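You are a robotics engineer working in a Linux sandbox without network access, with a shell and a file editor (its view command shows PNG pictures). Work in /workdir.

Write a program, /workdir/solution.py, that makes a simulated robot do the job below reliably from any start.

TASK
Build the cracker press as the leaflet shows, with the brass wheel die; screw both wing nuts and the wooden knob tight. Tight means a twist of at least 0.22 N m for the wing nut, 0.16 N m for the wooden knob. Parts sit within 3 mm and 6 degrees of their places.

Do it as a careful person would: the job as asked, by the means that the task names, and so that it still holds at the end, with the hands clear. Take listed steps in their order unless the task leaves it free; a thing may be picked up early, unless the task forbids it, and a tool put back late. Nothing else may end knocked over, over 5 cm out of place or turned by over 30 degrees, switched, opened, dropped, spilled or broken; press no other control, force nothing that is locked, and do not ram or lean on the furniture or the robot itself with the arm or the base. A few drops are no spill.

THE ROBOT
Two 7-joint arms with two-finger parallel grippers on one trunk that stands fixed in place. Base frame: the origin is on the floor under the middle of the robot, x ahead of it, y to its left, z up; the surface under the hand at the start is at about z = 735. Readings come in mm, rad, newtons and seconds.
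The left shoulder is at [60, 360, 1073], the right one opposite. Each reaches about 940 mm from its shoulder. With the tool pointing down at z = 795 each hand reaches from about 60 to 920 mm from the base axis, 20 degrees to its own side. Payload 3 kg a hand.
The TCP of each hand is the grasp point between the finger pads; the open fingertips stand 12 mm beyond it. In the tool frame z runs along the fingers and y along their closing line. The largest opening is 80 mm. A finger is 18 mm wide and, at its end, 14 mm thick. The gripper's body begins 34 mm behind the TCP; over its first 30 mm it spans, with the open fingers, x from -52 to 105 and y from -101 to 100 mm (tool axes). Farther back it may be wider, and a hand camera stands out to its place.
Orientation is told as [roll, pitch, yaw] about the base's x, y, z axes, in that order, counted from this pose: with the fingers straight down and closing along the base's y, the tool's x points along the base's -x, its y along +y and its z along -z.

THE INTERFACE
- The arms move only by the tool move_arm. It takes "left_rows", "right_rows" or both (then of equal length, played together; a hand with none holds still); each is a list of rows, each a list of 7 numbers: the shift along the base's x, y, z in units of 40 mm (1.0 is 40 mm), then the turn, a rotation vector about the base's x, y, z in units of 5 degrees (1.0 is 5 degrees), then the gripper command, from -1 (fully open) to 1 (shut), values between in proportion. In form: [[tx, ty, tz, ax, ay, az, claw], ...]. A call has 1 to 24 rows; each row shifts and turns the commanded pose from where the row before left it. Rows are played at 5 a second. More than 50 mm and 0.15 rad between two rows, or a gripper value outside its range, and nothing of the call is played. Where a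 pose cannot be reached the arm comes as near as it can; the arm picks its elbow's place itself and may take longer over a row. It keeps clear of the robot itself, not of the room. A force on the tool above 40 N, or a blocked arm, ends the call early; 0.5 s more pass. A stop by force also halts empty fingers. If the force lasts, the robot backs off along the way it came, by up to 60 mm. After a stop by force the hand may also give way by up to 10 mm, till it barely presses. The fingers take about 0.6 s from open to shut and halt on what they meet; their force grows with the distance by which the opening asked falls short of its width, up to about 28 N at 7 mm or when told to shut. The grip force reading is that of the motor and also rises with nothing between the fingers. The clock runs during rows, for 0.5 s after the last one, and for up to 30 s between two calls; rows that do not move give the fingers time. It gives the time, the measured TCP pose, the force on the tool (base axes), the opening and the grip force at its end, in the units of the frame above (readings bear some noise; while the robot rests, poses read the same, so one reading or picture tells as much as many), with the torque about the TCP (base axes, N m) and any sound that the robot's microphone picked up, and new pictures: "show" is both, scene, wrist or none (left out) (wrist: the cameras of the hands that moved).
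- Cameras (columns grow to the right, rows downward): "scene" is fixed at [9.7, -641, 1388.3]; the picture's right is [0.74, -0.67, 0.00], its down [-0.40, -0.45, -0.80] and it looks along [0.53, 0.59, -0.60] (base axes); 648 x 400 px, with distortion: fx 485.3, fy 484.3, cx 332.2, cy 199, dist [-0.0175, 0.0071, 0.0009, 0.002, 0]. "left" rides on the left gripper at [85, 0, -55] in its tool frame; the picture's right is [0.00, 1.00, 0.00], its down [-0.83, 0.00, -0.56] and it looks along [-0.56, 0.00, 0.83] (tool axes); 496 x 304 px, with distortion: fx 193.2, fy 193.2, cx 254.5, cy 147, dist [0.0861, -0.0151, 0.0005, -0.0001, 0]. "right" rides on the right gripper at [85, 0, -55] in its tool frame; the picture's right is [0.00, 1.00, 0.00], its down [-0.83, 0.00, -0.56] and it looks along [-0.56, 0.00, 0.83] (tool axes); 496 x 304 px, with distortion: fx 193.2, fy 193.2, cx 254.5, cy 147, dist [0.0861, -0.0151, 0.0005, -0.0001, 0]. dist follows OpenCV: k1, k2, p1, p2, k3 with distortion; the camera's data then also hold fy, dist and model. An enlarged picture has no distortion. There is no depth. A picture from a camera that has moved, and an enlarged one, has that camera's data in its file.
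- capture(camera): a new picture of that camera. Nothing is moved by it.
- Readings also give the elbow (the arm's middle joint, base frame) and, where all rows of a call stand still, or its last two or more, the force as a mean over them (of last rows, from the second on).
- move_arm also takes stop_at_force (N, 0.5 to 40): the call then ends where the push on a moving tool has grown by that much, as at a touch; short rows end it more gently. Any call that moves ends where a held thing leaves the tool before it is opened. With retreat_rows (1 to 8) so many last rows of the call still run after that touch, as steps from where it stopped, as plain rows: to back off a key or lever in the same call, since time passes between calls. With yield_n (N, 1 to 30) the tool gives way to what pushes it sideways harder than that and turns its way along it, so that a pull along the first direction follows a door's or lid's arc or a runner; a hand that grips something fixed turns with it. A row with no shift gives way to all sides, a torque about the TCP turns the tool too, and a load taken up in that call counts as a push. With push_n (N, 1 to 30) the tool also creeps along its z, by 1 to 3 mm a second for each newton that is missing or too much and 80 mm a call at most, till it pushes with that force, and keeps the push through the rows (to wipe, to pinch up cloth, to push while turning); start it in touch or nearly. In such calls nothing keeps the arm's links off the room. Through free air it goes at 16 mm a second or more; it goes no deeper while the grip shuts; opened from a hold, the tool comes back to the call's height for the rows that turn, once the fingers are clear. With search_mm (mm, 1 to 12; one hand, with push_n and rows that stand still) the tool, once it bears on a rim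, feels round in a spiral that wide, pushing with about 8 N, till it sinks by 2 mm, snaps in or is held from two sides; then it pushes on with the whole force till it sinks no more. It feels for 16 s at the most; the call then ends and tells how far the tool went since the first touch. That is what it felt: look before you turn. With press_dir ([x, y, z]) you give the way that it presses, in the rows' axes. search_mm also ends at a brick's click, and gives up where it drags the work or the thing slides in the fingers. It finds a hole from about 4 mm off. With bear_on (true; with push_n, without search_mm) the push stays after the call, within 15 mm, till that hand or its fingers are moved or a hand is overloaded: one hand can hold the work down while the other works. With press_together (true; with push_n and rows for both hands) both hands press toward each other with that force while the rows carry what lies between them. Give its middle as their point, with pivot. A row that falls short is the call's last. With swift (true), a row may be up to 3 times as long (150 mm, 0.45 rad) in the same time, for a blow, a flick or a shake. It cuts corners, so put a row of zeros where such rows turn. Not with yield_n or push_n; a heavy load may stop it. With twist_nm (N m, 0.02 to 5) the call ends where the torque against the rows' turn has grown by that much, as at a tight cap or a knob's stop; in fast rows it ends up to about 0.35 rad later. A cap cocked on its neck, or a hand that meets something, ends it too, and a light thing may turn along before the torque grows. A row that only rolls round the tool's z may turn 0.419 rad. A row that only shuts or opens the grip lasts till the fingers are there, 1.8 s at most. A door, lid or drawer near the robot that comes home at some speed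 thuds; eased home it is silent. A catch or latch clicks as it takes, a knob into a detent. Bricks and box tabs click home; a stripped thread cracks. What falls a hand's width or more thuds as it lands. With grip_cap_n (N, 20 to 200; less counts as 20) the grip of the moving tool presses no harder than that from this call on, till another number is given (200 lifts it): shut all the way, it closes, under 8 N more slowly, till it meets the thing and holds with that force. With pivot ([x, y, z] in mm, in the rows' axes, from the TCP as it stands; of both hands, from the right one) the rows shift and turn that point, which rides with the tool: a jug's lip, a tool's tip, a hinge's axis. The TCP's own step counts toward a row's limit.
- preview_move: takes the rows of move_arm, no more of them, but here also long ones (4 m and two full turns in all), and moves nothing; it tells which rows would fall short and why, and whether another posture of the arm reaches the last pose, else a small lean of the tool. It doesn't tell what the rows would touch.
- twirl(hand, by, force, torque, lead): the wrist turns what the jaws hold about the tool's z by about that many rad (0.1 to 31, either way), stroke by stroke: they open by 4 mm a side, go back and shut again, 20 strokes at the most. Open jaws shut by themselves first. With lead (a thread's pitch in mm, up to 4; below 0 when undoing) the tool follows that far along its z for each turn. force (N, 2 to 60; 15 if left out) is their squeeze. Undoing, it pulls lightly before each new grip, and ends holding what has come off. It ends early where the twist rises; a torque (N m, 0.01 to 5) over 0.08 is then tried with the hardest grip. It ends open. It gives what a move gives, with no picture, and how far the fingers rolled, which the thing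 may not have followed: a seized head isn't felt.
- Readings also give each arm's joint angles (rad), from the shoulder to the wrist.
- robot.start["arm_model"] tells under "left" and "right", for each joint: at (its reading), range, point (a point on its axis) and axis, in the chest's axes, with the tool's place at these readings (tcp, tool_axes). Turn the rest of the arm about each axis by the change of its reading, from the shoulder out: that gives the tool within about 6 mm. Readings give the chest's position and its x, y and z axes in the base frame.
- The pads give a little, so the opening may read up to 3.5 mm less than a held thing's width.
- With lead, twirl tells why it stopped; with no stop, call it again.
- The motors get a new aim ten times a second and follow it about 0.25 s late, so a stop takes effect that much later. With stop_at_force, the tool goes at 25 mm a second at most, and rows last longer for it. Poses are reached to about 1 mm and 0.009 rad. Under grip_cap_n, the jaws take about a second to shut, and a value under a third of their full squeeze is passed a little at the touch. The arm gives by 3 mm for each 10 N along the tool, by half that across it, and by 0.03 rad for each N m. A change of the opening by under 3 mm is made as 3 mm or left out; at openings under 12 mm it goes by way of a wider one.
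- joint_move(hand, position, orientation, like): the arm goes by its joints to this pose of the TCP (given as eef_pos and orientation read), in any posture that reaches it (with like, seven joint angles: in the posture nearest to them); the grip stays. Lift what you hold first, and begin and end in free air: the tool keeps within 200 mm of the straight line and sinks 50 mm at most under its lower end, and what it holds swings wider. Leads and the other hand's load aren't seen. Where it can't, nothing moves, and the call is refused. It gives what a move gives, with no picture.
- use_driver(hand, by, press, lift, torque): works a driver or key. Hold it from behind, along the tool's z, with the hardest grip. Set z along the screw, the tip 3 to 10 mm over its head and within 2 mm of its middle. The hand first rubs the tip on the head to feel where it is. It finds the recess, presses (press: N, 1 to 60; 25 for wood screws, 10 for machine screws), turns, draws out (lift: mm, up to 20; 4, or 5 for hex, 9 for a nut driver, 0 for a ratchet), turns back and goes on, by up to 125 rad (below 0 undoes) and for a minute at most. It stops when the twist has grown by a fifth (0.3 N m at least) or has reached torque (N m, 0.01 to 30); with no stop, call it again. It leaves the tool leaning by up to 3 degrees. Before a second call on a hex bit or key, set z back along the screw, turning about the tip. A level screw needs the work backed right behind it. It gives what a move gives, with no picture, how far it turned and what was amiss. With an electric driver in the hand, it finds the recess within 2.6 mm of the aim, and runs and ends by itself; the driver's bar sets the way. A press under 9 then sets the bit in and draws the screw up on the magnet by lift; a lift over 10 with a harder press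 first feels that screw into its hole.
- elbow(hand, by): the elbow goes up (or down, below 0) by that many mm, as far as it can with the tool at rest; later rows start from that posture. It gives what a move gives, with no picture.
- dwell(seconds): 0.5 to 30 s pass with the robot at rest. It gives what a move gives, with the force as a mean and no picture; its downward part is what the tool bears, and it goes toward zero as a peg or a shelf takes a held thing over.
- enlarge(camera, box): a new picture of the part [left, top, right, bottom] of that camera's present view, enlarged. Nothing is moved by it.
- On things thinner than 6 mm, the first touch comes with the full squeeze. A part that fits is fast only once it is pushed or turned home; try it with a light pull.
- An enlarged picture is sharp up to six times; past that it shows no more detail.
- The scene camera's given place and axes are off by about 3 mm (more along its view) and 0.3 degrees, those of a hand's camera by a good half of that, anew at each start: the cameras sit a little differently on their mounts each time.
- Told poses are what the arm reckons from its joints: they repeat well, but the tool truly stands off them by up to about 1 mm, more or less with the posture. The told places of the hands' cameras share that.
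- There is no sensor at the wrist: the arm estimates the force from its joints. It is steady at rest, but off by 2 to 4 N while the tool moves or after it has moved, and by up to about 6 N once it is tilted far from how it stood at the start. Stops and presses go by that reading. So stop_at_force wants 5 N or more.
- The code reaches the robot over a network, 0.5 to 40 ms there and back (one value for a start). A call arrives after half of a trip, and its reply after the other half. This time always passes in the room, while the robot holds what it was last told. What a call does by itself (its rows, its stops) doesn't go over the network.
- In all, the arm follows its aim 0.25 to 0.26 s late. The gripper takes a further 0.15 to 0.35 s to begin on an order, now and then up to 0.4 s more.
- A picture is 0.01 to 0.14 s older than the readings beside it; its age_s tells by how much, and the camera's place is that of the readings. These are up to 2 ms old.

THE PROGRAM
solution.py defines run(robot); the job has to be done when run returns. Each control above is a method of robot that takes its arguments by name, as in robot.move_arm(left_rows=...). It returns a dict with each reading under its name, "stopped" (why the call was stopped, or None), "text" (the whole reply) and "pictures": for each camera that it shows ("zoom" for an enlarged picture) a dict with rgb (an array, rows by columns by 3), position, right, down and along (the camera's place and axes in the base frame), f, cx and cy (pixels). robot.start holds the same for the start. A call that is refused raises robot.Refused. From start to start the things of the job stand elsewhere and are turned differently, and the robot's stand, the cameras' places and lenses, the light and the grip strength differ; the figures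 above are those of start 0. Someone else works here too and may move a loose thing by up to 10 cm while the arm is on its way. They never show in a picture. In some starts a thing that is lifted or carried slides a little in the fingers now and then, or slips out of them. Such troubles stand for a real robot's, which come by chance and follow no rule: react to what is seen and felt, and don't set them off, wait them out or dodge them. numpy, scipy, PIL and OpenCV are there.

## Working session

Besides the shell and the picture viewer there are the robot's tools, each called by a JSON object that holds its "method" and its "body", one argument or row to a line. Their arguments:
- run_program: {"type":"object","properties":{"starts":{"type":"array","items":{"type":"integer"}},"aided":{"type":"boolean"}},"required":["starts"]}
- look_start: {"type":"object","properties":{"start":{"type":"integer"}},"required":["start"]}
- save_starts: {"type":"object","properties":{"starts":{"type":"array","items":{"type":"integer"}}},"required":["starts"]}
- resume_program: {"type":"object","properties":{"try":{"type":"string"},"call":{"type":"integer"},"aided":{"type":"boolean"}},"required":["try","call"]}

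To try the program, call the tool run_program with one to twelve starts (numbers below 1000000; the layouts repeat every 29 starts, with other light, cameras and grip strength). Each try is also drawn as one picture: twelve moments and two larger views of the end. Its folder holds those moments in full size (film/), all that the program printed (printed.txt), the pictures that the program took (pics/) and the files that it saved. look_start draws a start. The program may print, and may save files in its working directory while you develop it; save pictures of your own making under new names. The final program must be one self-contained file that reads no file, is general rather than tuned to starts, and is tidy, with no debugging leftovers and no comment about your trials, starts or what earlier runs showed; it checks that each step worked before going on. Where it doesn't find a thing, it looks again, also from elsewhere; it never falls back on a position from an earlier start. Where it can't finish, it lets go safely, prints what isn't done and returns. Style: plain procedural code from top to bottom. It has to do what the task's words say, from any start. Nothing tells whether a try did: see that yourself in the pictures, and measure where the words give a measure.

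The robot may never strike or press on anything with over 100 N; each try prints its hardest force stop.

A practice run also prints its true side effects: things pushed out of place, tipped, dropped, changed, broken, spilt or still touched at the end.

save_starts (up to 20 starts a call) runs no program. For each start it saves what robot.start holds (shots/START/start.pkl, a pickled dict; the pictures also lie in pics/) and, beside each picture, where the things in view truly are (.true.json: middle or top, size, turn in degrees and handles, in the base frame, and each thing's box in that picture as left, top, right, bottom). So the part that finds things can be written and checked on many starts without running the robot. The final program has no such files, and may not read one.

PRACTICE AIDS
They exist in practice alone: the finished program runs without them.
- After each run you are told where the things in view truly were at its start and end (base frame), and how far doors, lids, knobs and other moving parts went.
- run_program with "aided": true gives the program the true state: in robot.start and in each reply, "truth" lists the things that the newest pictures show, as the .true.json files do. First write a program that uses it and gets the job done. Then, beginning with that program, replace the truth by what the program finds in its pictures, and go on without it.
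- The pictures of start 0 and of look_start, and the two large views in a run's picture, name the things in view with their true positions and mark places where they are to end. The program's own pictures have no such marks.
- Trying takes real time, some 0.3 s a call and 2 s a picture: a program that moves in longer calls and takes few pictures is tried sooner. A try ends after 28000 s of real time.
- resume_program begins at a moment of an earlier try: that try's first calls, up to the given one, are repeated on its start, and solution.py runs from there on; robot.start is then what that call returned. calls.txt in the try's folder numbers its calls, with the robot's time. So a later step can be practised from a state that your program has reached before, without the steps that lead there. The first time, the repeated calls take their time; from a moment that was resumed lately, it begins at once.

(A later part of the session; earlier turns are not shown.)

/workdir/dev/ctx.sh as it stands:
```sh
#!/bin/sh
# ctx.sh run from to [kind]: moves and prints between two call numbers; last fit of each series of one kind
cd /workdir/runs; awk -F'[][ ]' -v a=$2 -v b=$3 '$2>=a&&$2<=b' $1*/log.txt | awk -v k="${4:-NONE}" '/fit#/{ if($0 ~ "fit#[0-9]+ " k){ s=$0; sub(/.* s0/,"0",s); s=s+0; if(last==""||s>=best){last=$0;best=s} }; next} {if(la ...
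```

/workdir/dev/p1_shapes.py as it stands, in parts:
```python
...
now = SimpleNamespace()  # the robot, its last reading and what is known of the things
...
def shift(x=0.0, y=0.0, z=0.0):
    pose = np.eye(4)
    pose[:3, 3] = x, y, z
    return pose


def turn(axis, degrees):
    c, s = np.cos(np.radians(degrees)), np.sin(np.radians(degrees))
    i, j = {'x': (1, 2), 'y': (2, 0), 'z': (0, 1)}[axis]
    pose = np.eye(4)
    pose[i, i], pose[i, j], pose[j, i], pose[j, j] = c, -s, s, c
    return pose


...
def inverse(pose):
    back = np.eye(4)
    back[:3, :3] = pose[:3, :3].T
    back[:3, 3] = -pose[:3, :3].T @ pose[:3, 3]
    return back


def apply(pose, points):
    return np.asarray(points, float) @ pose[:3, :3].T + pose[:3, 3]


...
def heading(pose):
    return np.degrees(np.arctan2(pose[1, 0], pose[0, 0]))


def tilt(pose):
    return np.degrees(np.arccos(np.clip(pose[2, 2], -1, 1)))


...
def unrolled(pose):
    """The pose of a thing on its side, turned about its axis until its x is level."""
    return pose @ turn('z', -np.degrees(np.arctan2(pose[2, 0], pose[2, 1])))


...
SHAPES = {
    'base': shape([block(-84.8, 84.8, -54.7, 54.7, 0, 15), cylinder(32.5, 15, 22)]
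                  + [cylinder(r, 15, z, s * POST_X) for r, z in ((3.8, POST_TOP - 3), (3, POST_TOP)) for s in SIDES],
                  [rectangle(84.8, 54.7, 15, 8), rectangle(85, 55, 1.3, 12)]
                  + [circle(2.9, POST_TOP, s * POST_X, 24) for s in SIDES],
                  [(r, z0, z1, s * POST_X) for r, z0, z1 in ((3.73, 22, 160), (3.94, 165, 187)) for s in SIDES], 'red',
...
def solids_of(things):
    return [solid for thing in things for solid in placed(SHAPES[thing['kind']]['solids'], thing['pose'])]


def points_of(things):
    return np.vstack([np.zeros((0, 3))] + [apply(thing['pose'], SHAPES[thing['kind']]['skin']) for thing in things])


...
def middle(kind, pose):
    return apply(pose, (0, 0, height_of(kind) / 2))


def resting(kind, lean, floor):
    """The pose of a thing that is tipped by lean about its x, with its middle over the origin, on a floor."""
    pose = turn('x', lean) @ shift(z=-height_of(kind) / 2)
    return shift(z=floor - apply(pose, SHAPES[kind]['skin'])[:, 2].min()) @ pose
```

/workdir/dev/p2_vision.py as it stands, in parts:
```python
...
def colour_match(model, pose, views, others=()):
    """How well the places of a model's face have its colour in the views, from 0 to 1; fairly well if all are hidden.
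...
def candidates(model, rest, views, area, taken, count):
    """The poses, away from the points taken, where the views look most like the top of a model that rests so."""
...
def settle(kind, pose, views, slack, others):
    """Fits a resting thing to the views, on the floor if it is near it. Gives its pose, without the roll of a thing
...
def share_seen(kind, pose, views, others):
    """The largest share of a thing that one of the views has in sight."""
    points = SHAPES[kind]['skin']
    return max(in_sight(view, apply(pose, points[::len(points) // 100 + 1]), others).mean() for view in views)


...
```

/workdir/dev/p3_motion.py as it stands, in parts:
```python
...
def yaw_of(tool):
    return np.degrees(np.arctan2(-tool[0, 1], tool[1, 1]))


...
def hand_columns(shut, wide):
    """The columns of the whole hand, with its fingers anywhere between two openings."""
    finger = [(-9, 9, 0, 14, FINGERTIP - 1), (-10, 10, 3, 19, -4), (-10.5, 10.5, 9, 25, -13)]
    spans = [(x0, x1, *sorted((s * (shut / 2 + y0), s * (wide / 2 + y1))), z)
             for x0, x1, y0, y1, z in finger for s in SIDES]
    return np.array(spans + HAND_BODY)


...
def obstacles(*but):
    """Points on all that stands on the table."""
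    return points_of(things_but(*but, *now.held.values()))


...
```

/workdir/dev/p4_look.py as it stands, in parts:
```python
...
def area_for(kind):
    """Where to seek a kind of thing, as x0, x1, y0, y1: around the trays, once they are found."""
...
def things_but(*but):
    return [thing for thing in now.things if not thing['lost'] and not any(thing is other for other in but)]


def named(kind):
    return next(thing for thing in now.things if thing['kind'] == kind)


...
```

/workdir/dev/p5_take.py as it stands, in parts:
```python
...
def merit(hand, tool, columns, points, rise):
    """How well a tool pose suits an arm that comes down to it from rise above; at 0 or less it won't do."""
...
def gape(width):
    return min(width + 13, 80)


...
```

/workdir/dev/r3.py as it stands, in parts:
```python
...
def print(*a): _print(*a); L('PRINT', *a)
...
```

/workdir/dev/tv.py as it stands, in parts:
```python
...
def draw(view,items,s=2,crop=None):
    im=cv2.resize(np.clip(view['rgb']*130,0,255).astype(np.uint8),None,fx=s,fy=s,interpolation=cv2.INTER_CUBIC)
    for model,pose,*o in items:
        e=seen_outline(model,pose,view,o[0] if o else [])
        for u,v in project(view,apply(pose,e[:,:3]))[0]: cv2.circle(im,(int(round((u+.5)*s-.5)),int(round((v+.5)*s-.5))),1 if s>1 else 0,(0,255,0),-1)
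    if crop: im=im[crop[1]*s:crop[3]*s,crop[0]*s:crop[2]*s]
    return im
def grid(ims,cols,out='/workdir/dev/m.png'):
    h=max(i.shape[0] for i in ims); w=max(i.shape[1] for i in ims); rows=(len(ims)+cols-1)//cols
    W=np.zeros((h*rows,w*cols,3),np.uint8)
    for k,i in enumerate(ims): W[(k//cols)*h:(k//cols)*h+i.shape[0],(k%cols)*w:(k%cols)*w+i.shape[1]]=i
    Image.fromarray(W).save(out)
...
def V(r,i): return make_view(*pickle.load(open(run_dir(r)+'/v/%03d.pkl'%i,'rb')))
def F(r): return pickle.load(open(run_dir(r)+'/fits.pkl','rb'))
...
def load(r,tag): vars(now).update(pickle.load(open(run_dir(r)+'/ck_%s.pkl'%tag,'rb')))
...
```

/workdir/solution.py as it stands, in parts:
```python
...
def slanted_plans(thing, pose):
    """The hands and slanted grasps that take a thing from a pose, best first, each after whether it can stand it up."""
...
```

{"method": "run_program", "body": {
  "starts": [16,17,18,19],
  "aided": true
}}

```text
start 16: the program ran to its end; ended at 1450 s after 526 calls; force stops 0; side effects: none; picture: runs/031_start16/film.png
truly, at the start (base frame, mm): press base middle [476.0, 10.0, 830.0], turned 166.0 degrees; steel drip dish middle [400.0, 266.0, 750.0], turned -97.0 degrees; short black spacer middle [493.0, 428.0, 758.0], turned -155.0 degrees; long white spacer middle [548.0, 201.0, 786.0], turned -95.0 degrees; short black spacer middle [432.0, 323.0, 764.0], turned 15.0 degrees; long white spacer middle [608.0, 196.0, 786.0], turned -95.0 degrees; die holder middle [493.0, 326.0, 761.0], turned -95.0 degrees; red top plate middle [684.0, 295.0, 748.0], turned -26.0 degrees; brass wheel die middle [477.0, -289.0, 752.0], turned -75.0 degrees; press barrel middle [554.0, -191.0, 781.0], turned -75.0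 degrees; plunger middle [571.0, -290.0, 811.0], turned 61.0 degrees; blue stop ring middle [444.0, -394.0, 748.0], turned 26.0 degrees; wing nut middle [358.0, -212.0, 749.0], turned -61.0 degrees; wing nut middle [400.0, -304.0, 751.0], turned -75.0 degrees; wooden knob middle [568.0, -375.0, 761.0], turned 164.0 degrees; press parts tray middle [510.0, 290.0, 747.0], turned -95.0 degrees
truly, at the end (base frame, mm): press base middle [476.0, 10.0, 830.0], turned 166.0 degrees; steel drip dish middle [400.0, 266.0, 750.0], turned -97.0 degrees; short black spacer middle [459.0, 35.0, 767.0], turned -115.0 degrees; long white spacer middle [548.0, 201.0, 786.0], turned -95.0 degrees; short black spacer middle [531.0, -4.0, 776.0], turned -39.0 degrees; long white spacer middle [608.0, 196.0, 786.0], turned -93.0 degrees; die holder middle [493.0, 326.0, 761.0], turned -95.0 degrees; red top plate middle [684.0, 295.0, 748.0], turned -26.0 degrees; brass wheel die middle [477.0, -289.0, 752.0], turned -75.0 degrees; press barrel middle [554.0, -191.0, 781.0], turned -75.0 degrees; plunger middle [571.0, -290.0, 811.0], turned 61.0 degrees; blue stop ring middle [444.0, -394.0, 748.0], turned 26.0 degrees; wing nut middle [358.0, -212.0, 749.0], turned -61.0 degrees; wing nut middle [400.0, -304.0, 751.0], turned -75.0 degrees; wooden knob middle [568.0, -375.0, 761.0], turned 164.0 degrees; press parts tray middle [510.0, 290.0, 747.0], turned -95.0 degrees
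black spacer: the black spacer slipped out of the fingers
black spacer: the black spacer slipped out of the fingers
black spacer: no black spacer is to be found
black spacer: no black spacer is to be found
black spacer: no black spacer is to be found
black spacer: the black spacer cannot be taken
black spacer: no black spacer is to be found
black spacer: no black spacer is to be found
black spacer: no black spacer is to be found
black spacer: no black spacer is to be found
NOT DONE 1

start 17: the program ran to its end; ended at 1470 s after 684 calls; force stops 0; side effects: none; picture: runs/031_start17/film.png
truly, at the start (base frame, mm): press base middle [569.0, -7.0, 830.0], turned -144.0 degrees; steel drip dish middle [447.0, 234.0, 750.0], turned 134.0 degrees; short black spacer middle [392.0, 372.0, 758.0], turned -144.0 degrees; long white spacer middle [600.0, 205.0, 786.0], turned -90.0 degrees; short black spacer middle [511.0, 187.0, 764.0], turned -109.0 degrees; long white spacer middle [660.0, 205.0, 786.0], turned -90.0 degrees; die holder middle [535.0, 325.0, 761.0], turned -90.0 degrees; red top plate middle [704.0, 315.0, 750.0], turned -22.0 degrees; brass wheel die middle [488.0, -266.0, 752.0], turned -95.0 degrees; press barrel middle [613.0, -196.0, 781.0], turned 15.0 degrees; plunger middle [556.0, -363.0, 811.0], turned -100.0 degrees; blue stop ring middle [557.0, -262.0, 748.0], turned -4.0 degrees; wing nut middle [400.0, -172.0, 749.0], turned 10.0 degrees; wing nut middle [403.0, -242.0, 749.0], turned 122.0 degrees; wooden knob middle [492.0, -344.0, 761.0], turned -95.0 degrees; press parts tray middle [555.0, 290.0, 747.0], turned -90.0 degrees
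truly, at the end (base frame, mm): press base middle [569.0, -7.0, 830.0], turned -144.0 degrees; steel drip dish middle [570.0, -8.0, 762.0], turned 30.0 degrees; short black spacer middle [524.0, -40.0, 776.0], turned 179.0 degrees; long white spacer middle [600.0, 205.0, 786.0], turned -90.0 degrees; short black spacer middle [614.0, 26.0, 776.0], turned -149.0 degrees; long white spacer middle [660.0, 205.0, 786.0], turned -90.0 degrees; die holder middle [570.0, -6.0, 811.0], turned -144.0 degrees; red top plate middle [704.0, 315.0, 750.0], turned -22.0 degrees; brass wheel die middle [569.0, -6.0, 812.0], turned -35.0 degrees; press barrel middle [716.0, -106.0, 758.0], turned 167.0 degrees; plunger middle [556.0, -363.0, 811.0], turned -100.0 degrees; blue stop ring middle [557.0, -262.0, 748.0], turned -4.0 degrees; wing nut middle [403.0, -172.0, 750.0], turned 10.0 degrees; wing nut middle [401.0, -239.0, 750.0], turned 122.0 degrees; wooden knob middle [492.0, -344.0, 761.0], turned -95.0 degrees; press fittings tray middle [508.0, -267.0, 741.0], turned -95.0 degrees
holder: the holder slipped out of the fingers
holder: the holder cannot be taken
die: the die slipped out of the fingers
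barrel: the barrel slipped out of the fingers
barrel: no barrel is to be found
barrel: no barrel is to be found
barrel: no barrel is to be found
barrel: no barrel is to be found
barrel: no barrel is to be found
barrel: no barrel is to be found
barrel: no barrel is to be found
barrel: no barrel is to be found
NOT DONE 5

start 18: the program ran to its end; ended at 969 s after 446 calls; force stops 0; side effects: none; picture: runs/031_start18/film.png
truly, at the start (base frame, mm): press base middle [625.0, 16.0, 830.0], turned -172.0 degrees; steel drip dish middle [558.0, 156.0, 750.0], turned -96.0 degrees; short black spacer middle [503.0, 366.0, 758.0], turned -133.0 degrees; long white spacer middle [700.0, 155.0, 786.0], turned -90.0 degrees; short black spacer middle [707.0, 244.0, 764.0], turned 61.0 degrees; long white spacer middle [760.0, 155.0, 786.0], turned -90.0 degrees; die holder middle [635.0, 275.0, 761.0], turned -90.0 degrees; red top plate middle [818.0, 257.0, 749.0], turned -156.0 degrees; brass wheel die middle [598.0, -332.0, 752.0], turned -86.0 degrees; press barrel middle [687.0, -265.0, 781.0], turned -92.0 degrees; plunger middle [669.0, -389.0, 811.0], turned 60.0 degrees; blue stop ring middle [554.0, -403.0, 748.0], turned -21.0 degrees; wing nut middle [515.0, -260.0, 751.0], turned -86.0 degrees; wing nut middle [657.0, -172.0, 743.0], turned -38.0 degrees; wooden knob middle [510.0, -340.0, 761.0], turned 97.0 degrees; steel ribbon die middle [592.0, -255.0, 752.0], turned -86.0 degrees
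truly, at the end (base frame, mm): press base middle [625.0, 16.0, 830.0], turned -172.0 degrees; steel drip dish middle [625.0, 15.0, 762.0], turned -149.0 degrees; short black spacer middle [681.0, 24.0, 776.0], turned -126.0 degrees; long white spacer middle [570.0, 9.0, 852.0], turned -57.0 degrees; short black spacer middle [570.0, 8.0, 776.0], turned 26.0 degrees; long white spacer middle [809.0, 73.0, 744.0], turned -129.0 degrees; die holder middle [626.0, 16.0, 811.0], turned -172.0 degrees; red top plate middle [818.0, 257.0, 749.0], turned -156.0 degrees; press barrel middle [626.0, 15.0, 857.0], turned 124.0 degrees; plunger middle [625.0, 15.0, 887.0], turned 101.0 degrees; blue stop ring middle [554.0, -403.0, 748.0], turned -21.0 degrees; wing nut middle [515.0, -260.0, 751.0], turned -86.0 degrees; wing nut middle [657.0, -172.0, 743.0], turned -38.0 degrees; wooden knob middle [510.0, -340.0, 761.0], turned 97.0 degrees; press fittings tray middle [618.0, -331.0, 741.0], turned -86.0 degrees; steel ribbon die middle [593.0, -255.0, 752.0], turned -86.0 degrees
black spacer: the black spacer slipped out of the fingers
holder: the holder slipped out of the fingers
die: the die slipped out of the fingers
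barrel: the barrel slipped out of the fingers
white spacer: the white spacer slipped out of the fingers
white spacer: the white spacer cannot be taken
white spacer: the white spacer cannot be taken
white spacer: the white spacer cannot be taken
white spacer: the white spacer cannot be taken
white spacer: the white spacer cannot be taken
white spacer: the white spacer cannot be taken
white spacer: the white spacer cannot be taken
white spacer: the white spacer cannot be taken
NOT DONE 8

start 19: the program ran to its end; ended at 1361 s after 709 calls; force stops 1, the hardest at 40 N; side effects: none; picture: runs/031_start19/film.png
truly, at the start (base frame, mm): press base middle [624.0, 57.0, 830.0], turned 112.0 degrees; steel drip dish middle [852.0, 383.0, 744.0], turned -159.0 degrees; short black spacer middle [571.0, 203.0, 758.0], turned 93.0 degrees; long white spacer middle [700.0, 255.0, 786.0], turned -90.0 degrees; short black spacer middle [538.0, 362.0, 764.0], turned 166.0 degrees; long white spacer middle [760.0, 255.0, 786.0], turned -90.0 degrees; die holder middle [635.0, 375.0, 761.0], turned -90.0 degrees; red top plate middle [735.0, 375.0, 755.0], turned -90.0 degrees; brass wheel die middle [630.0, -234.0, 752.0], turned -84.0 degrees; press barrel middle [710.0, -182.0, 781.0], turned -159.0 degrees; plunger middle [707.0, -253.0, 811.0], turned -122.0 degrees; blue stop ring middle [581.0, -269.0, 748.0], turned -79.0 degrees; wing nut middle [547.0, -218.0, 749.0], turned -50.0 degrees; wing nut middle [501.0, -272.0, 743.0], turned -9.0 degrees; wooden knob middle [624.0, -336.0, 761.0], turned -75.0 degrees; steel ribbon die middle [622.0, -157.0, 752.0], turned -84.0 degrees
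truly, at the end (base frame, mm): press base middle [624.0, 57.0, 830.0], turned 112.0 degrees; steel drip dish middle [624.0, 57.0, 762.0], turned 62.0 degrees; short black spacer middle [603.0, 109.0, 776.0], turned -128.0 degrees; long white spacer middle [602.0, 109.0, 852.0], turned -167.0 degrees; short black spacer middle [645.0, 6.0, 776.0], turned 154.0 degrees; long white spacer middle [645.0, 6.0, 852.0], turned -134.0 degrees; die holder middle [624.0, 57.0, 811.0], turned -68.0 degrees; red top plate middle [624.0, 57.0, 903.0], turned -68.0 degrees; press barrel middle [624.0, 56.0, 857.0], turned -136.0 degrees; plunger middle [624.0, 57.0, 887.0], turned -67.0 degrees; blue stop ring middle [581.0, -269.0, 748.0], turned -79.0 degrees; wing nut middle [645.0, 5.0, 920.0], turned -51.0 degrees; wing nut middle [502.0, -270.0, 743.0], turned 0.0 degrees; wooden knob middle [624.0, -336.0, 761.0], turned -75.0 degrees; press parts tray middle [656.0, 343.0, 747.0], turned -90.0 degrees; press fittings tray middle [650.0, -232.0, 741.0], turned -84.0 degrees
black spacer: the black spacer slipped out of the fingers
black spacer: the black spacer slipped out of the fingers
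holder: the holder slipped out of the fingers
holder: the holder cannot be taken
holder: the holder cannot be taken
holder: the holder cannot be taken
die: the die slipped out of the fingers
plunger: the plunger slipped out of the fingers
white spacer: the white spacer slipped out of the fingers
white spacer: the white spacer slipped out of the fingers
top plate: the top plate slipped out of the fingers
nut: the nut is not free for the fingers to pass
nut: the nut is not free for the fingers to pass
nut: the nut is not free for the fingers to pass
nut: the nut is not free for the fingers to pass
nut: the nut is not between the fingers
nut: the nut is not free for the fingers to pass
nut: the nut is not free for the fingers to pass
nut: the nut is not free for the fingers to pass
nut: the nut is not free for the fingers to pass
NOT DONE 11
```

```bash
cd /workdir/dev; n=$(grep "not free" ../runs/031_start19/log.txt | head -1 | awk -F'[][ ]' '{print $2}'); ./ctx.sh 031_start19 $((n-9)) $((n+36)) nut 175 | grep -v "find " | grep -v "t15\.\|t14\.9"; grep "STOP" ../runs/031_start19/log.txt | grep -v "force on the tool changed\|torque" | cut -c1-200
```

```text
[578 1111s]    mv r 16 (645.4 4.5 927.4 y96.2 t0.5) w16.1 q7 -56 {'twist_nm': 0.5} STOP the torque grew by the amount asked; the commanded pose is now the mea 
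[578 1111s] 
[579 1112s]    mv r 1 (645.4 4.5 927.4 y96.2 t0.5) w28.1 q7 -56   
[580 1114s]    mv r 5 (645.4 4.3 977.5 y96.2 t0.5) w28.1 q7 -57   
[581 1114s] fit#882 nut [182] (645.5 4.8 908.7 h129.1 t0.0) moved [ 0.2  0.5 -0.3] s0.79 err [ 0.5 -0.2 -0.8] yaw -51 tilt 0
[581 1114s] look_at_seat -> ('(645.5 4.8 908.7 h129.1 t0.0)', (0.59)) cpu 0.4
[581 1114s] ==== checkpoint 10 real 1849
[581 1114s] plan_put right -> (6, '(573.7 -199.0 749.3 h-0.0 t88.0)') cpu 2.1
[581 1114s] plan_shift -> ('right', '(0.0 4.9 6.5 y90.0 t88.0)', 37) cpu 2.9
[582 1120s]    mv r 11 (500.4 -268.9 912.6 y80.8 t2.7) w49.9 q7 -74   
[583 1120s] fit#884 nut [183] (502.2 -263.2 742.0 h-8.7 t90.5) moved [ 0.1 -0.8 -1.3] s0.61 err [-0.4 -1.5 -1.1] yaw -9 tilt 90
[584 1123s]    mv r 9 (501.3 -269.2 789.4 y80.9 t2.6) w49.9 q7 -66   
[585 1123s] fit#913 nut [184] (501.6 -263.3 743.2 h-9.0 t90.4) moved [ 0.1 -0.5 -0.1] s0.78 err [-1.  -1.6  0.2] yaw -9 tilt 90
[586 1126s]    mv r 3 (501.0 -269.6 769.5 y81.4 t2.5) w49.9 q7 -65   
[587 1127s]    mv r 5 (500.8 -269.6 753.6 y81.4 t2.5) w49.9 q7 -65 {7.0} STOP the force on the tool changed by as much as was asked; the commanded p 
[587 1127s] PRINT nut: the nut is not free for the fingers to pass
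[588 1128s]    mv r 1 (500.9 -269.6 753.6 y81.4 t2.5) w61.9 q7 -65   
[589 1130s]    mv r 6 (500.8 -269.9 794.1 y81.3 t2.5) w61.9 q7 -66   
[590 1135s]    mv r 24 (483.8 -229.9 1019.6 y-55.9 t14.1) w79.9 q7 56   
[596 1142s] fit#926 nut [185, 186, 187] (602.7 107.8 909.0 h-87.6 t0.0) moved [0. 0. 0.] s0.00 err [-42.3 102.8  -0.5] yaw -51 tilt 0
[596 1142s] look_at_seat -> ('(602.7 107.8 909.0 h112.4 t0.0)', 0.0) cpu 0.1
[596 1142s] fit#938 nut [185, 186, 187] (602.7 107.8 921.0 h-97.6 t0.0) moved [0. 0. 0.] s0.00 err [-42.3 102.8  11.5] yaw -51 tilt 0
[596 1142s] find_anyhow -> ('(502.1 -262.5 743.3 h-9.6 t90.6)', (0.6340409063139755)) cpu 2.8
[596 1142s] plan_put right -> (6, '(573.7 -199.0 749.3 h-0.0 t88.0)') cpu 1.4
[596 1142s] plan_shift -> ('right', '(-0.0 5.0 6.5 y90.0 t88.0)', 37) cpu 1.9
[597 1150s]    mv r 8 (501.0 -269.8 913.4 y80.3 t2.7) w49.9 q7 -73   
[598 1150s] fit#944 nut [188] (501.7 -263.9 743.4 h-8.5 t90.7) moved [-0.2 -0.1  0. ] s0.61 err [-0.9 -2.3  0.2] yaw -9 tilt 90
[599 1152s]    mv r 9 (501.3 -269.4 789.8 y80.3 t2.7) w49.9 q7 -69   
[600 1152s] fit#968 nut [189] (502.0 -262.2 743.4 h-8.7 t90.6) moved [ 0.  -0.1 -0. ] s0.78 err [-0.5 -0.5  0.3] yaw -9 tilt 90
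[601 1154s]    mv r 3 (501.2 -269.4 769.7 y81.2 t2.7) w49.9 q7 -69   
[602 1156s]    mv r 5 (501.4 -268.8 753.9 y81.2 t2.7) w49.9 q7 -69 {7.0} STOP the force on the tool changed by as much as was asked; the commanded p 
[602 1156s] PRINT nut: the nut is not free for the fingers to pass
[603 1157s]    mv r 1 (501.4 -268.8 753.9 y81.2 t2.7) w61.9 q7 -69   
[604 1159s]    mv r 6 (500.9 -269.0 793.9 y81.2 t2.7) w61.9 q7 -69   
[605 1164s]    mv r 24 (483.9 -229.5 1019.3 y-55.4 t14.2) w79.7 q7 57   
[611 1171s] fit#981 nut [190, 191, 192] (602.7 107.8 909.0 h-87.6 t0.0) moved [0. 0. 0.] s0.00 err [-42.3 102.8  -0.5] yaw -51 tilt 0
[611 1171s] look_at_seat -> ('(602.7 107.8 909.0 h112.4 t0.0)', 0.0) cpu 0.1
[611 1171s] fit#993 nut [190, 191, 192] (602.7 107.8 921.0 h-97.6 t0.0) moved [0. 0. 0.] s0.00 err [-42.3 102.8  11.5] yaw -51 tilt 0
[611 1171s] find_anyhow -> ('(502.4 -262.7 743.4 h-9.3 t90.6)', (0.6344173693094348)) cpu 2.8
[611 1171s] plan_put right -> (6, '(573.7 -199.0 749.3 h-0.0 t88.0)') cpu 1.4
[611 1171s] plan_shift -> ('right', '(0.0 4.9 6.5 y90.0 t88.0)', 37) cpu 1.9
[612 1178s]    mv r 8 (500.8 -269.5 913.1 y80.7 t2.7) w49.9 q7 -73   
[613 1178s] fit#1002 nut [193] (502.6 -263.1 742.9 h-10.3 t90.7) moved [ 0.3 -0.3 -0.4] s0.59 err [-0.2 -1.4 -0.2] yaw -9 tilt 90
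[614 1181s]    mv r 9 (501.0 -269.5 789.2 y80.8 t2.6) w49.9 q7 -73   
[615 1181s] fit#1026 nut [194] (502.3 -262.4 743.0 h-8.9 t90.8) moved [-0.1  0.4 -0.4] s0.77 err [-0.2 -0.8 -0.1] yaw -9 tilt 90
[616 1183s]    mv r 3 (500.6 -268.6 769.7 y81.3 t2.6) w49.9 q7 -73   
[617 1185s]    mv r 5 (502.3 -269.4 753.6 y81.3 t2.6) w49.9 q7 -73 {7.0} STOP the force on the tool changed by as much as was asked; the commanded p 
[617 1185s] PRINT nut: the nut is not free for the fingers to pass
[618 1186s]    mv r 1 (501.6 -268.7 753.7 y81.3 t2.6) w61.9 q7 -73   
[619 1188s]    mv r 6 (501.3 -269.1 793.7 y81.3 t2.6) w61.9 q7 -73   
[620 1193s]    mv r 24 (484.1 -229.1 1019.7 y-55.8 t13.9) w79.7 q7 58   
[648 1245s]    mv r 1 (501.6 -268.2 763.7 y80.7 t0.3) w7.7 F [-2.3 -0.6  2.2] Mz-0.10 q7 -71  STOP the force on the tool passed its limit at 40 N (the readings are from  
```

```bash
cd /workdir/dev; cat > t.py <<'EOF'
from tv import *
r='031_start19'; load(r,'10'); f=F(r)
for t in now.things:
    if 'tray' in t['kind']: print(t['pose'][:3,3],heading(t['pose']))
it=[(SHAPES['nut'],f[913]['out']),(SHAPES['right tray'],named('right tray')['pose'])]
grid([draw(V(r,183),it,1),draw(V(r,184),it,1)],2)
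EOF
python t.py
```

```text
[652.5  339.08 734.87] -90.02558113937091
[ 648.73 -234.47  734.78] -84.18535360365674
```

View /workdir/dev/m.png

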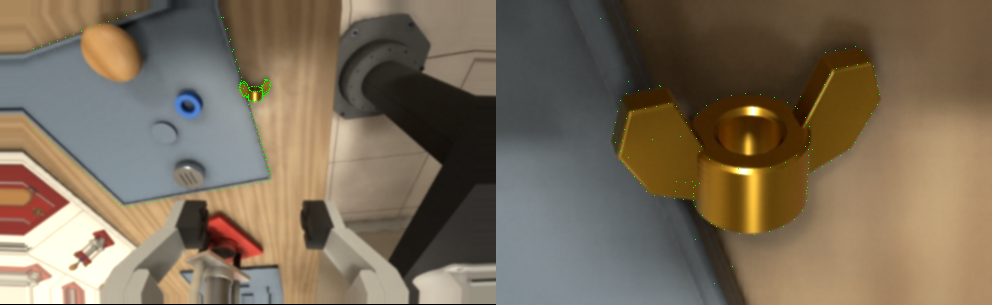

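```bash
cd /workdir/dev; cat > t.py <<'EOF'
from tv import *
r='031_start19'; load(r,'10'); f=F(r)
for k in (913,968,1026): print(f[k]['out'][:3].round(2), f[k]['score'])
t=[t for t in now.things if t['kind']=='nut' and not t['built']][0]; t['pose']=unrolled(f[913]['out'])
tr=named('right tray'); print(apply(inverse(tr['pose']),t['pose'][:3,3]))
pl=slanted_plans(t,t['pose'])
for p in pl[:12]:
    tool=t['pose']@p[2]@p[3]; print(p[0],p[1],tool[:3,3],yaw_of(tool).round(),(180-tilt(tool)).round(),p[4],merit(p[1],tool,hand_columns(p[4],gape(p[4])),obstacles(t),180))
EOF
python t.py
```

```text
[[   0.93   -0.32   -0.15  501.6 ]
 [  -0.15    0.04   -0.99 -263.25]
 [   0.33    0.95   -0.01  743.24]] 0.7775623934132116
[[   0.94   -0.32   -0.15  502.01]
 [  -0.14    0.04   -0.99 -262.16]
 [   0.32    0.95   -0.01  743.36]] 0.7798208225592314
[[   0.93   -0.33   -0.15  502.33]
 [  -0.15    0.04   -0.99 -262.39]
 [   0.33    0.94   -0.01  743.03]] 0.7707906843701512
[  13.73 -149.29    8.46]
False right [ 500.68 -269.18  758.2 ] 81.0 0.0 16 0.3761972417809074
False right [ 500.68 -269.18  758.2 ] -9.0 0.0 13 0.3273942555372148
False right [ 500.6  -269.7   748.17] 81.0 2.0 37 0.535531983945681
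False right [ 500.68 -269.18  758.2 ] 171.0 0.0 13 0.2833187926194556
False right [ 500.46 -270.61  748.73] 81.0 6.0 37 0.5353181148786529
False right [ 495.74 -268.41  758.2 ] -9.0 0.0 13 0.36895901293507655
False right [ 499.91 -274.12  758.2 ] 81.0 0.0 16 0.37537841181135834
False right [ 495.74 -268.41  758.2 ] 171.0 0.0 13 0.31971281081577857
False right [ 501.45 -264.24  758.2 ] 81.0 0.0 16 0.37701327355826586
False right [ 505.62 -269.95  758.2 ] -9.0 0.0 13 0.32762293900771605
False right [ 505.62 -269.95  758.2 ] 171.0 0.0 13 0.28314760396659044
False right [ 500.31 -271.56  749.22] 81.0 10.0 37 0.0625445655165935
```

```bash
cd /workdir/dev; awk -F'[][ ]' '$2>=641&&$2<=650' ../runs/031_start19/log.txt | grep -v "fit#\|find" | cut -c1-220; grep -h "plan_shift" ../runs/0{28,29,30,31}*/log.txt | sed 's/.*-> //; s/ cpu.*//' | awk '{print $NF}' | sort | uniq -c
```

```text
[641 1229s] look_at_seat -> ('(602.7 107.8 909.0 h112.4 t0.0)', 0.0) cpu 0.1
[641 1229s] plan_put right -> (6, '(579.0 -200.4 749.4 h-30.0 t90.8)') cpu 1.6
[641 1229s] plan_shift -> ('right', '(0.0 15.0 5.8 y90.0 t90.8)', 16) cpu 2.2
[642 1237s]    mv r 8 (500.4 -268.5 912.6 y80.8 t0.3) w29.0 F [-0.8  0.3  1.1] Mz-0.05 q7 -69   
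[644 1240s]    mv r 9 (501.3 -268.1 789.8 y80.7 t0.3) w29.0 F [-0.7 -0.7  0.7] Mz-0.17 q7 -69   
[646 1242s]    mv r 3 (500.8 -267.8 769.9 y80.8 t0.3) w29.0 F [0.4 0.1 0.7] Mz-0.08 q7 -71   
[647 1243s]    mv r 3 (501.4 -268.6 761.3 y80.7 t0.3) w29.0 F [ 0.6 -1.2  1. ] Mz-0.16 q7 -71 {'stop_at_force': 7.0} STOP the force on the tool changed by as much as was asked; the commanded p 
[648 1245s]    mv r 1 (501.6 -268.2 763.7 y80.7 t0.3) w7.7 F [-2.3 -0.6  2.2] Mz-0.10 q7 -71  STOP the force on the tool passed its limit at 40 N (the readings are from  
[648 1245s] PRINT nut: the nut is not between the fingers
[649 1245s]    mv r 1 (501.5 -268.3 763.5 y80.7 t0.3) w19.7 F [-0.7 -1.4 -0.2] Mz-0.10 q7 -71   
[650 1247s]    mv r 6 (501.7 -267.8 803.2 y80.7 t0.3) w19.7 F [ 0.1 -0.2 -0.1] Mz-0.12 q7 -70   
      6 13)
      9 16)
     13 18)
     35 37)
      4 48)
      5 52)
      3 57)
      2 57.5)
     16 None
```

```bash
cd /workdir/dev; n=$(grep "barrel slipped" ../runs/031_start17/log.txt | head -1 | awk -F'[][ ]' '{print $2}'); awk -F'[][ ]' -v a=$n '$2>=a-1&&$2<=a+50' ../runs/031_start17/log.txt | grep "find\|DROP\|PRINT" | cut -c1-150; awk -F'[][ ]' -v a=$n '$2>=a-1&&$2<=a+50' ../runs/031_start17/log.txt | grep "fit#" | sed 's/.*barrel \(\[[^]]*\]\).*/\1/' | uniq; n=$(grep "holder slipped" ../runs/031_start17/log.txt | head -1 | awk -F'[][ ]' '{print $2}'); awk -F'[][ ]' -v a=$n '$2>=a-1&&$2<=a+50' ../runs/031_start17/log.txt | grep "find\|DROP\|PRINT\|plan" | cut -c1-150;  n=$(grep "holder slipped" ../runs/031_start19/log.txt | head -1 | awk -F'[][ ]' '{print $2}'); awk -F'[][ ]' -v a=$n '$2>=a-1&&$2<=a+70' ../runs/031_start19/log.txt | grep "find_\|DROP\|PRINT\|plan" | cut -c1-150;
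```

```text
[203 396s] PRINT barrel: the barrel slipped out of the fingers
[211 409s] find barrel (291.3 145.9 758.9 h0.7 t90.0) s0.42
[211 409s] find barrel (626.6 24.3 765.5 h174.6 t90.0) s0.15
[211 409s] find_anyhow -> ('(291.3 145.9 758.9 h0.7 t90.0)', np.float64(0.4185160898504071)) cpu 6.6
[218 430s] find barrel (394.4 82.3 767.0 h176.0 t90.0) s0.10
[218 430s] find barrel None s0.00
[218 430s] find_anyhow -> ('(394.4 82.3 767.0 h176.0 t90.0)', np.float64(0.09911981169422306)) cpu 2.5
[234 449s] find barrel (297.2 137.3 768.5 h0.3 t90.0) s0.33
[234 449s] find barrel (663.2 -15.5 777.3 h-152.2 t90.0) s0.08
[234 449s] find_anyhow -> ('(297.2 137.3 768.5 h0.3 t90.0)', np.float64(0.33377850968475314)) cpu 10.3
[241 472s] find barrel (343.1 79.6 756.8 h0.1 t90.0) s0.08
[241 472s] find barrel None s0.00
[241 472s] find_anyhow -> ('(343.1 79.6 756.8 h0.1 t90.0)', np.float64(0.07879113604870273)) cpu 2.6
[77, 78, 79]
[80, 81, 82]
[77, 78, 79, 83, 84, 85, 86, 87, 88, 89, 90]
[91, 92, 93]
[99 165s] PRINT holder: the holder slipped out of the fingers
[107 176s] find holder (535.1 325.1 754.7 h90.2 t177.6) s0.54
[107 176s] find holder (556.3 -42.1 780.2 h83.9 t177.5) s0.27
[107 176s] find_anyhow -> ('(535.1 325.1 754.7 h90.2 t177.6)', np.float64(0.5368207038574019)) cpu 9.4
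[113 197s] find holder (535.6 324.6 757.4 h90.1 t178.8) s0.49
[113 197s] find holder None s0.00
[113 197s] find_anyhow -> ('(535.6 324.6 757.4 h90.1 t178.8)', np.float64(0.49350156848000803)) cpu 6.1
[113 197s] plan_shift -> None cpu 0.0
[113 197s] plan_shove -> None cpu 48.3
[113 197s] PRINT holder: the holder cannot be taken
[119 238s] find holder (535.0 325.1 754.5 h90.4 t177.2) s0.53
[119 238s] find holder (565.4 -58.9 774.7 h88.8 t177.9) s0.31
[119 238s] find_anyhow -> ('(535.0 325.1 754.5 h90.4 t177.2)', np.float64(0.532967508171698)) cpu 7.6
[125 257s] find holder (533.7 324.9 747.7 h90.1 t0.5) s0.44
[125 257s] find holder None s0.00
[125 257s] find_anyhow -> ('(533.7 324.9 747.7 h90.1 t0.5)', np.float64(0.442881628688158)) cpu 7.2
[186 339s] PRINT holder: the holder slipped out of the fingers
[194 350s] find_anyhow -> ('(634.8 379.3 756.4 h90.2 t179.3)', np.float64(0.5786168379293642)) cpu 8.6
[194 350s] plan_shift -> None cpu 0.0
[194 350s] plan_shove -> None cpu 44.7
[194 350s] PRINT holder: the holder cannot be taken
[200 391s] find_anyhow -> ('(634.8 379.4 756.5 h90.2 t179.3)', np.float64(0.5531289717173866)) cpu 11.1
[200 391s] plan_shift -> None cpu 0.0
[200 391s] plan_shove -> None cpu 47.5
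[200 391s] PRINT holder: the holder cannot be taken
[206 432s] find_anyhow -> ('(634.6 379.2 757.5 h90.2 t179.4)', np.float64(0.5622199482041224)) cpu 6.9
[206 432s] plan_shift -> None cpu 0.0
[206 432s] plan_shove -> None cpu 35.3
[206 432s] PRINT holder: the holder cannot be taken
[212 474s] find_anyhow -> ('(634.9 379.1 756.5 h90.2 t179.7)', np.float64(0.5498284941730243)) cpu 6.9
[218 492s] find_anyhow -> ('(635.3 379.6 748.2 h90.1 t0.1)', np.float64(0.8117330947978243)) cpu 5.5
[250 547s] TEST DROP die (626.8 -216.4 918.7 y42.5 t0.0)
[252 551s] PRINT die: the die slipped out of the fingers
```

```bash
cd /workdir/dev; cat > t.py <<'EOF'
from tv import *
r='031_start17'; load(r,'fail'); t=named('barrel'); known=things_but(t)
p=shift(716,-106,0)@turn('z',167)@resting('barrel',90,735)
ims=[]
for h in (167,77):
  for ids in ([77,78,79],[77,78,79,83,84,85,86,87,88,89,90]):
    views=[V(r,i) for i in ids]; q=shift(716,-106,0)@turn('z',h)@resting('barrel',90,735)
    q2,s=settle('barrel',q,views,6,solids_of(known)); print(h,middle('barrel',q2),heading(q2),s,colour_match(SHAPES['barrel'],q2,views,solids_of(known)),share_seen('barrel',q2,views,solids_of(known)))
    print([ (middle('barrel',c)[:2].round(),round(heading(c))) for c in candidates(SHAPES['barrel'],resting('barrel',90,738),views,area_for('barrel'),points_of([k for k in known if 'tray' not in k['kind']]),12)]) if h==77 else 0
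grid([draw(V(r,i),[(SHAPES['barrel'],p)],1) for i in (77,78,79,90)],2)
EOF
python t.py
```

```text
167 [ 716.84 -105.69  759.06] 169.7714431960038 0.3809682174501761 1.0 0.9894736842105263
167 [ 717.18 -106.86  759.01] 167.57622710879687 0.41119261698688264 0.96465635 0.9894736842105263
77 [ 719.22 -104.14  759.86] 79.86116004201594 0.12700045715663094 0.4 0.8105263157894737
[(array([295., 107.]), 0), (array([ 715., -106.]), -5), (array([807., 232.]), 136), (array([672., 234.]), 167), (array([295., 144.]), 0), (array([ 295., -311.]), 0), (array([740.,  72.]), 177), (array([655., 272.]), -5), (array([727., -68.]), -26), (array([ 295., -276.]), 0), (array([772., 224.]), 146), (array([307., 179.]), 177)]
77 [ 717.64 -105.12  758.89] 77.9168131603214 0.11173760612049898 0.4423629 0.8210526315789474
[(array([295.,  64.]), 0), (array([305., 492.]), 177), (array([305., 457.]), 177), (array([305., 534.]), 0), (array([295.,  29.]), 0), (array([305., 317.]), 177), (array([307., 412.]), 0), (array([305., 574.]), 0), (array([295.,  99.]), 0), (array([305., 359.]), 0), (array([302., 269.]), 177), (array([302.,  -6.]), 0)]
```

View /workdir/dev/m.png

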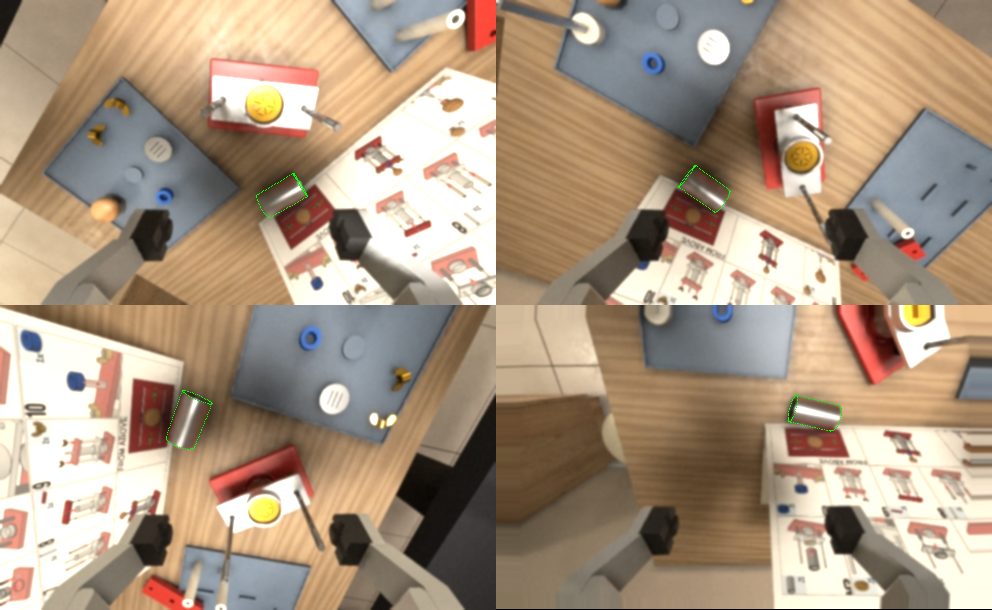

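```bash
cd /workdir/dev; grep "find_\|DROP\|PRINT\|plan_sh" ../runs/031_start16/log.txt | sed 's/np.float64//' | cut -c1-110 | sed -n '4,22p'; grep "find_\|DROP\|PRINT\|plan_sh" ../runs/031_start18/log.txt | sed 's/np.float64//' | cut -c1-110 | tail -6;  n=$(grep "slipped" ../runs/031_start16/log.txt | tail -1 | awk -F'[][ ]' '{print $2}'); awk -F'[][ ]' -v a=$n '$2>=a-1&&$2<=a+20' ../runs/031_start16/log.txt | grep "fit#" | sed 's/.*spacer \(\[[^]]*\]\).*/\1/' | uniq; ls ../runs/031_start18/v | tail -1
```

```text
[63 122s] plan_shift -> ('right', '(0.0 4.2 39.4 y-90.0 t64.0)', 18) cpu 1.6
[68 134s] plan_shift -> ('left', '(0.0 2.4 34.4 y90.0 t84.0)', 18) cpu 9.6
[78 161s] TEST DROP black spacer (517.1 31.1 955.9 y-71.8 t5.7)
[80 176s] PRINT black spacer: the black spacer slipped out of the fingers
[89 192s] find_anyhow -> ('(467.7 30.6 761.9 h-115.9 t90.0)', (0.18167005166101954)) cpu 8.4
[96 216s] find_anyhow -> ('(470.7 30.2 767.0 h-114.5 t90.0)', (0.19409788114966417)) cpu 7.9
[112 240s] find_anyhow -> ('(474.9 28.3 761.9 h-114.1 t90.0)', (0.18558037278805167)) cpu 25.2
[119 278s] find_anyhow -> ('(470.7 30.1 766.9 h-114.6 t90.0)', (0.17528616193457786)) cpu 7.2
[135 305s] find_anyhow -> ('(473.7 27.8 762.0 h-115.2 t90.0)', (0.22334360364127534)) cpu 22.7
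[142 340s] find_anyhow -> ('(470.5 30.2 766.6 h-114.6 t90.1)', (0.1845443082179788)) cpu 6.9
[142 340s] PRINT black spacer: no black spacer is to be found
[149 360s] find_anyhow -> ('(473.2 28.0 761.9 h-114.9 t90.0)', (0.23695271762711292)) cpu 9.0
[156 383s] find_anyhow -> ('(471.0 29.9 766.9 h-114.7 t90.0)', (0.18422751293262696)) cpu 8.0
[172 408s] find_anyhow -> ('(577.3 -184.8 741.7 h-5.6 t90.0)', (0.22226639896834724)) cpu 29.7
[179 449s] find_anyhow -> ('(493.5 -263.2 739.9 h0.0 t0.0)', (0.12438212979328234)) cpu 4.1
[195 472s] find_anyhow -> ('(472.7 27.9 761.9 h-115.0 t90.0)', (0.2158139912946853)) cpu 17.4
[202 502s] find_anyhow -> ('(470.9 29.9 767.3 h-114.7 t90.0)', (0.19541180367910108)) cpu 6.0
[202 502s] PRINT black spacer: no black spacer is to be found
[209 521s] find_anyhow -> ('(467.1 31.3 761.9 h-114.5 t90.0)', (0.2060068405228855)) cpu 7.8
[439 921s] PRINT white spacer: the white spacer cannot be taken
[445 950s] find_anyhow -> ('(773.1 101.7 743.9 h51.0 t89.3)', (0.660097731972647)) cpu 5.9
[445 950s] plan_shift -> None cpu 0.1
[445 950s] plan_shove -> None cpu 9.0
[445 950s] PRINT white spacer: the white spacer cannot be taken
[445 950s] PRINT NOT DONE 8
[30, 31, 32]
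[33, 34, 35]
175.pkl
```

```bash
cd /workdir/dev; cat > t.py <<'EOF'
from tv import *
r='031_start16'; p=shift(470.7,30.2,767)@turn('z',-114.5)@turn('x',90)
ims=[draw(V(r,i),[(SHAPES['black spacer'],p)],1) for i in (33,34,35)]
r='031_start18'; p=shift(773.1,101.7,743.9)@turn('z',51)@turn('x',90)
ims+=[draw(V(r,i),[(SHAPES['white spacer'],p)],1) for i in (173,174,175)]
grid(ims,3)
EOF
python t.py
```

```text
(no output)
```

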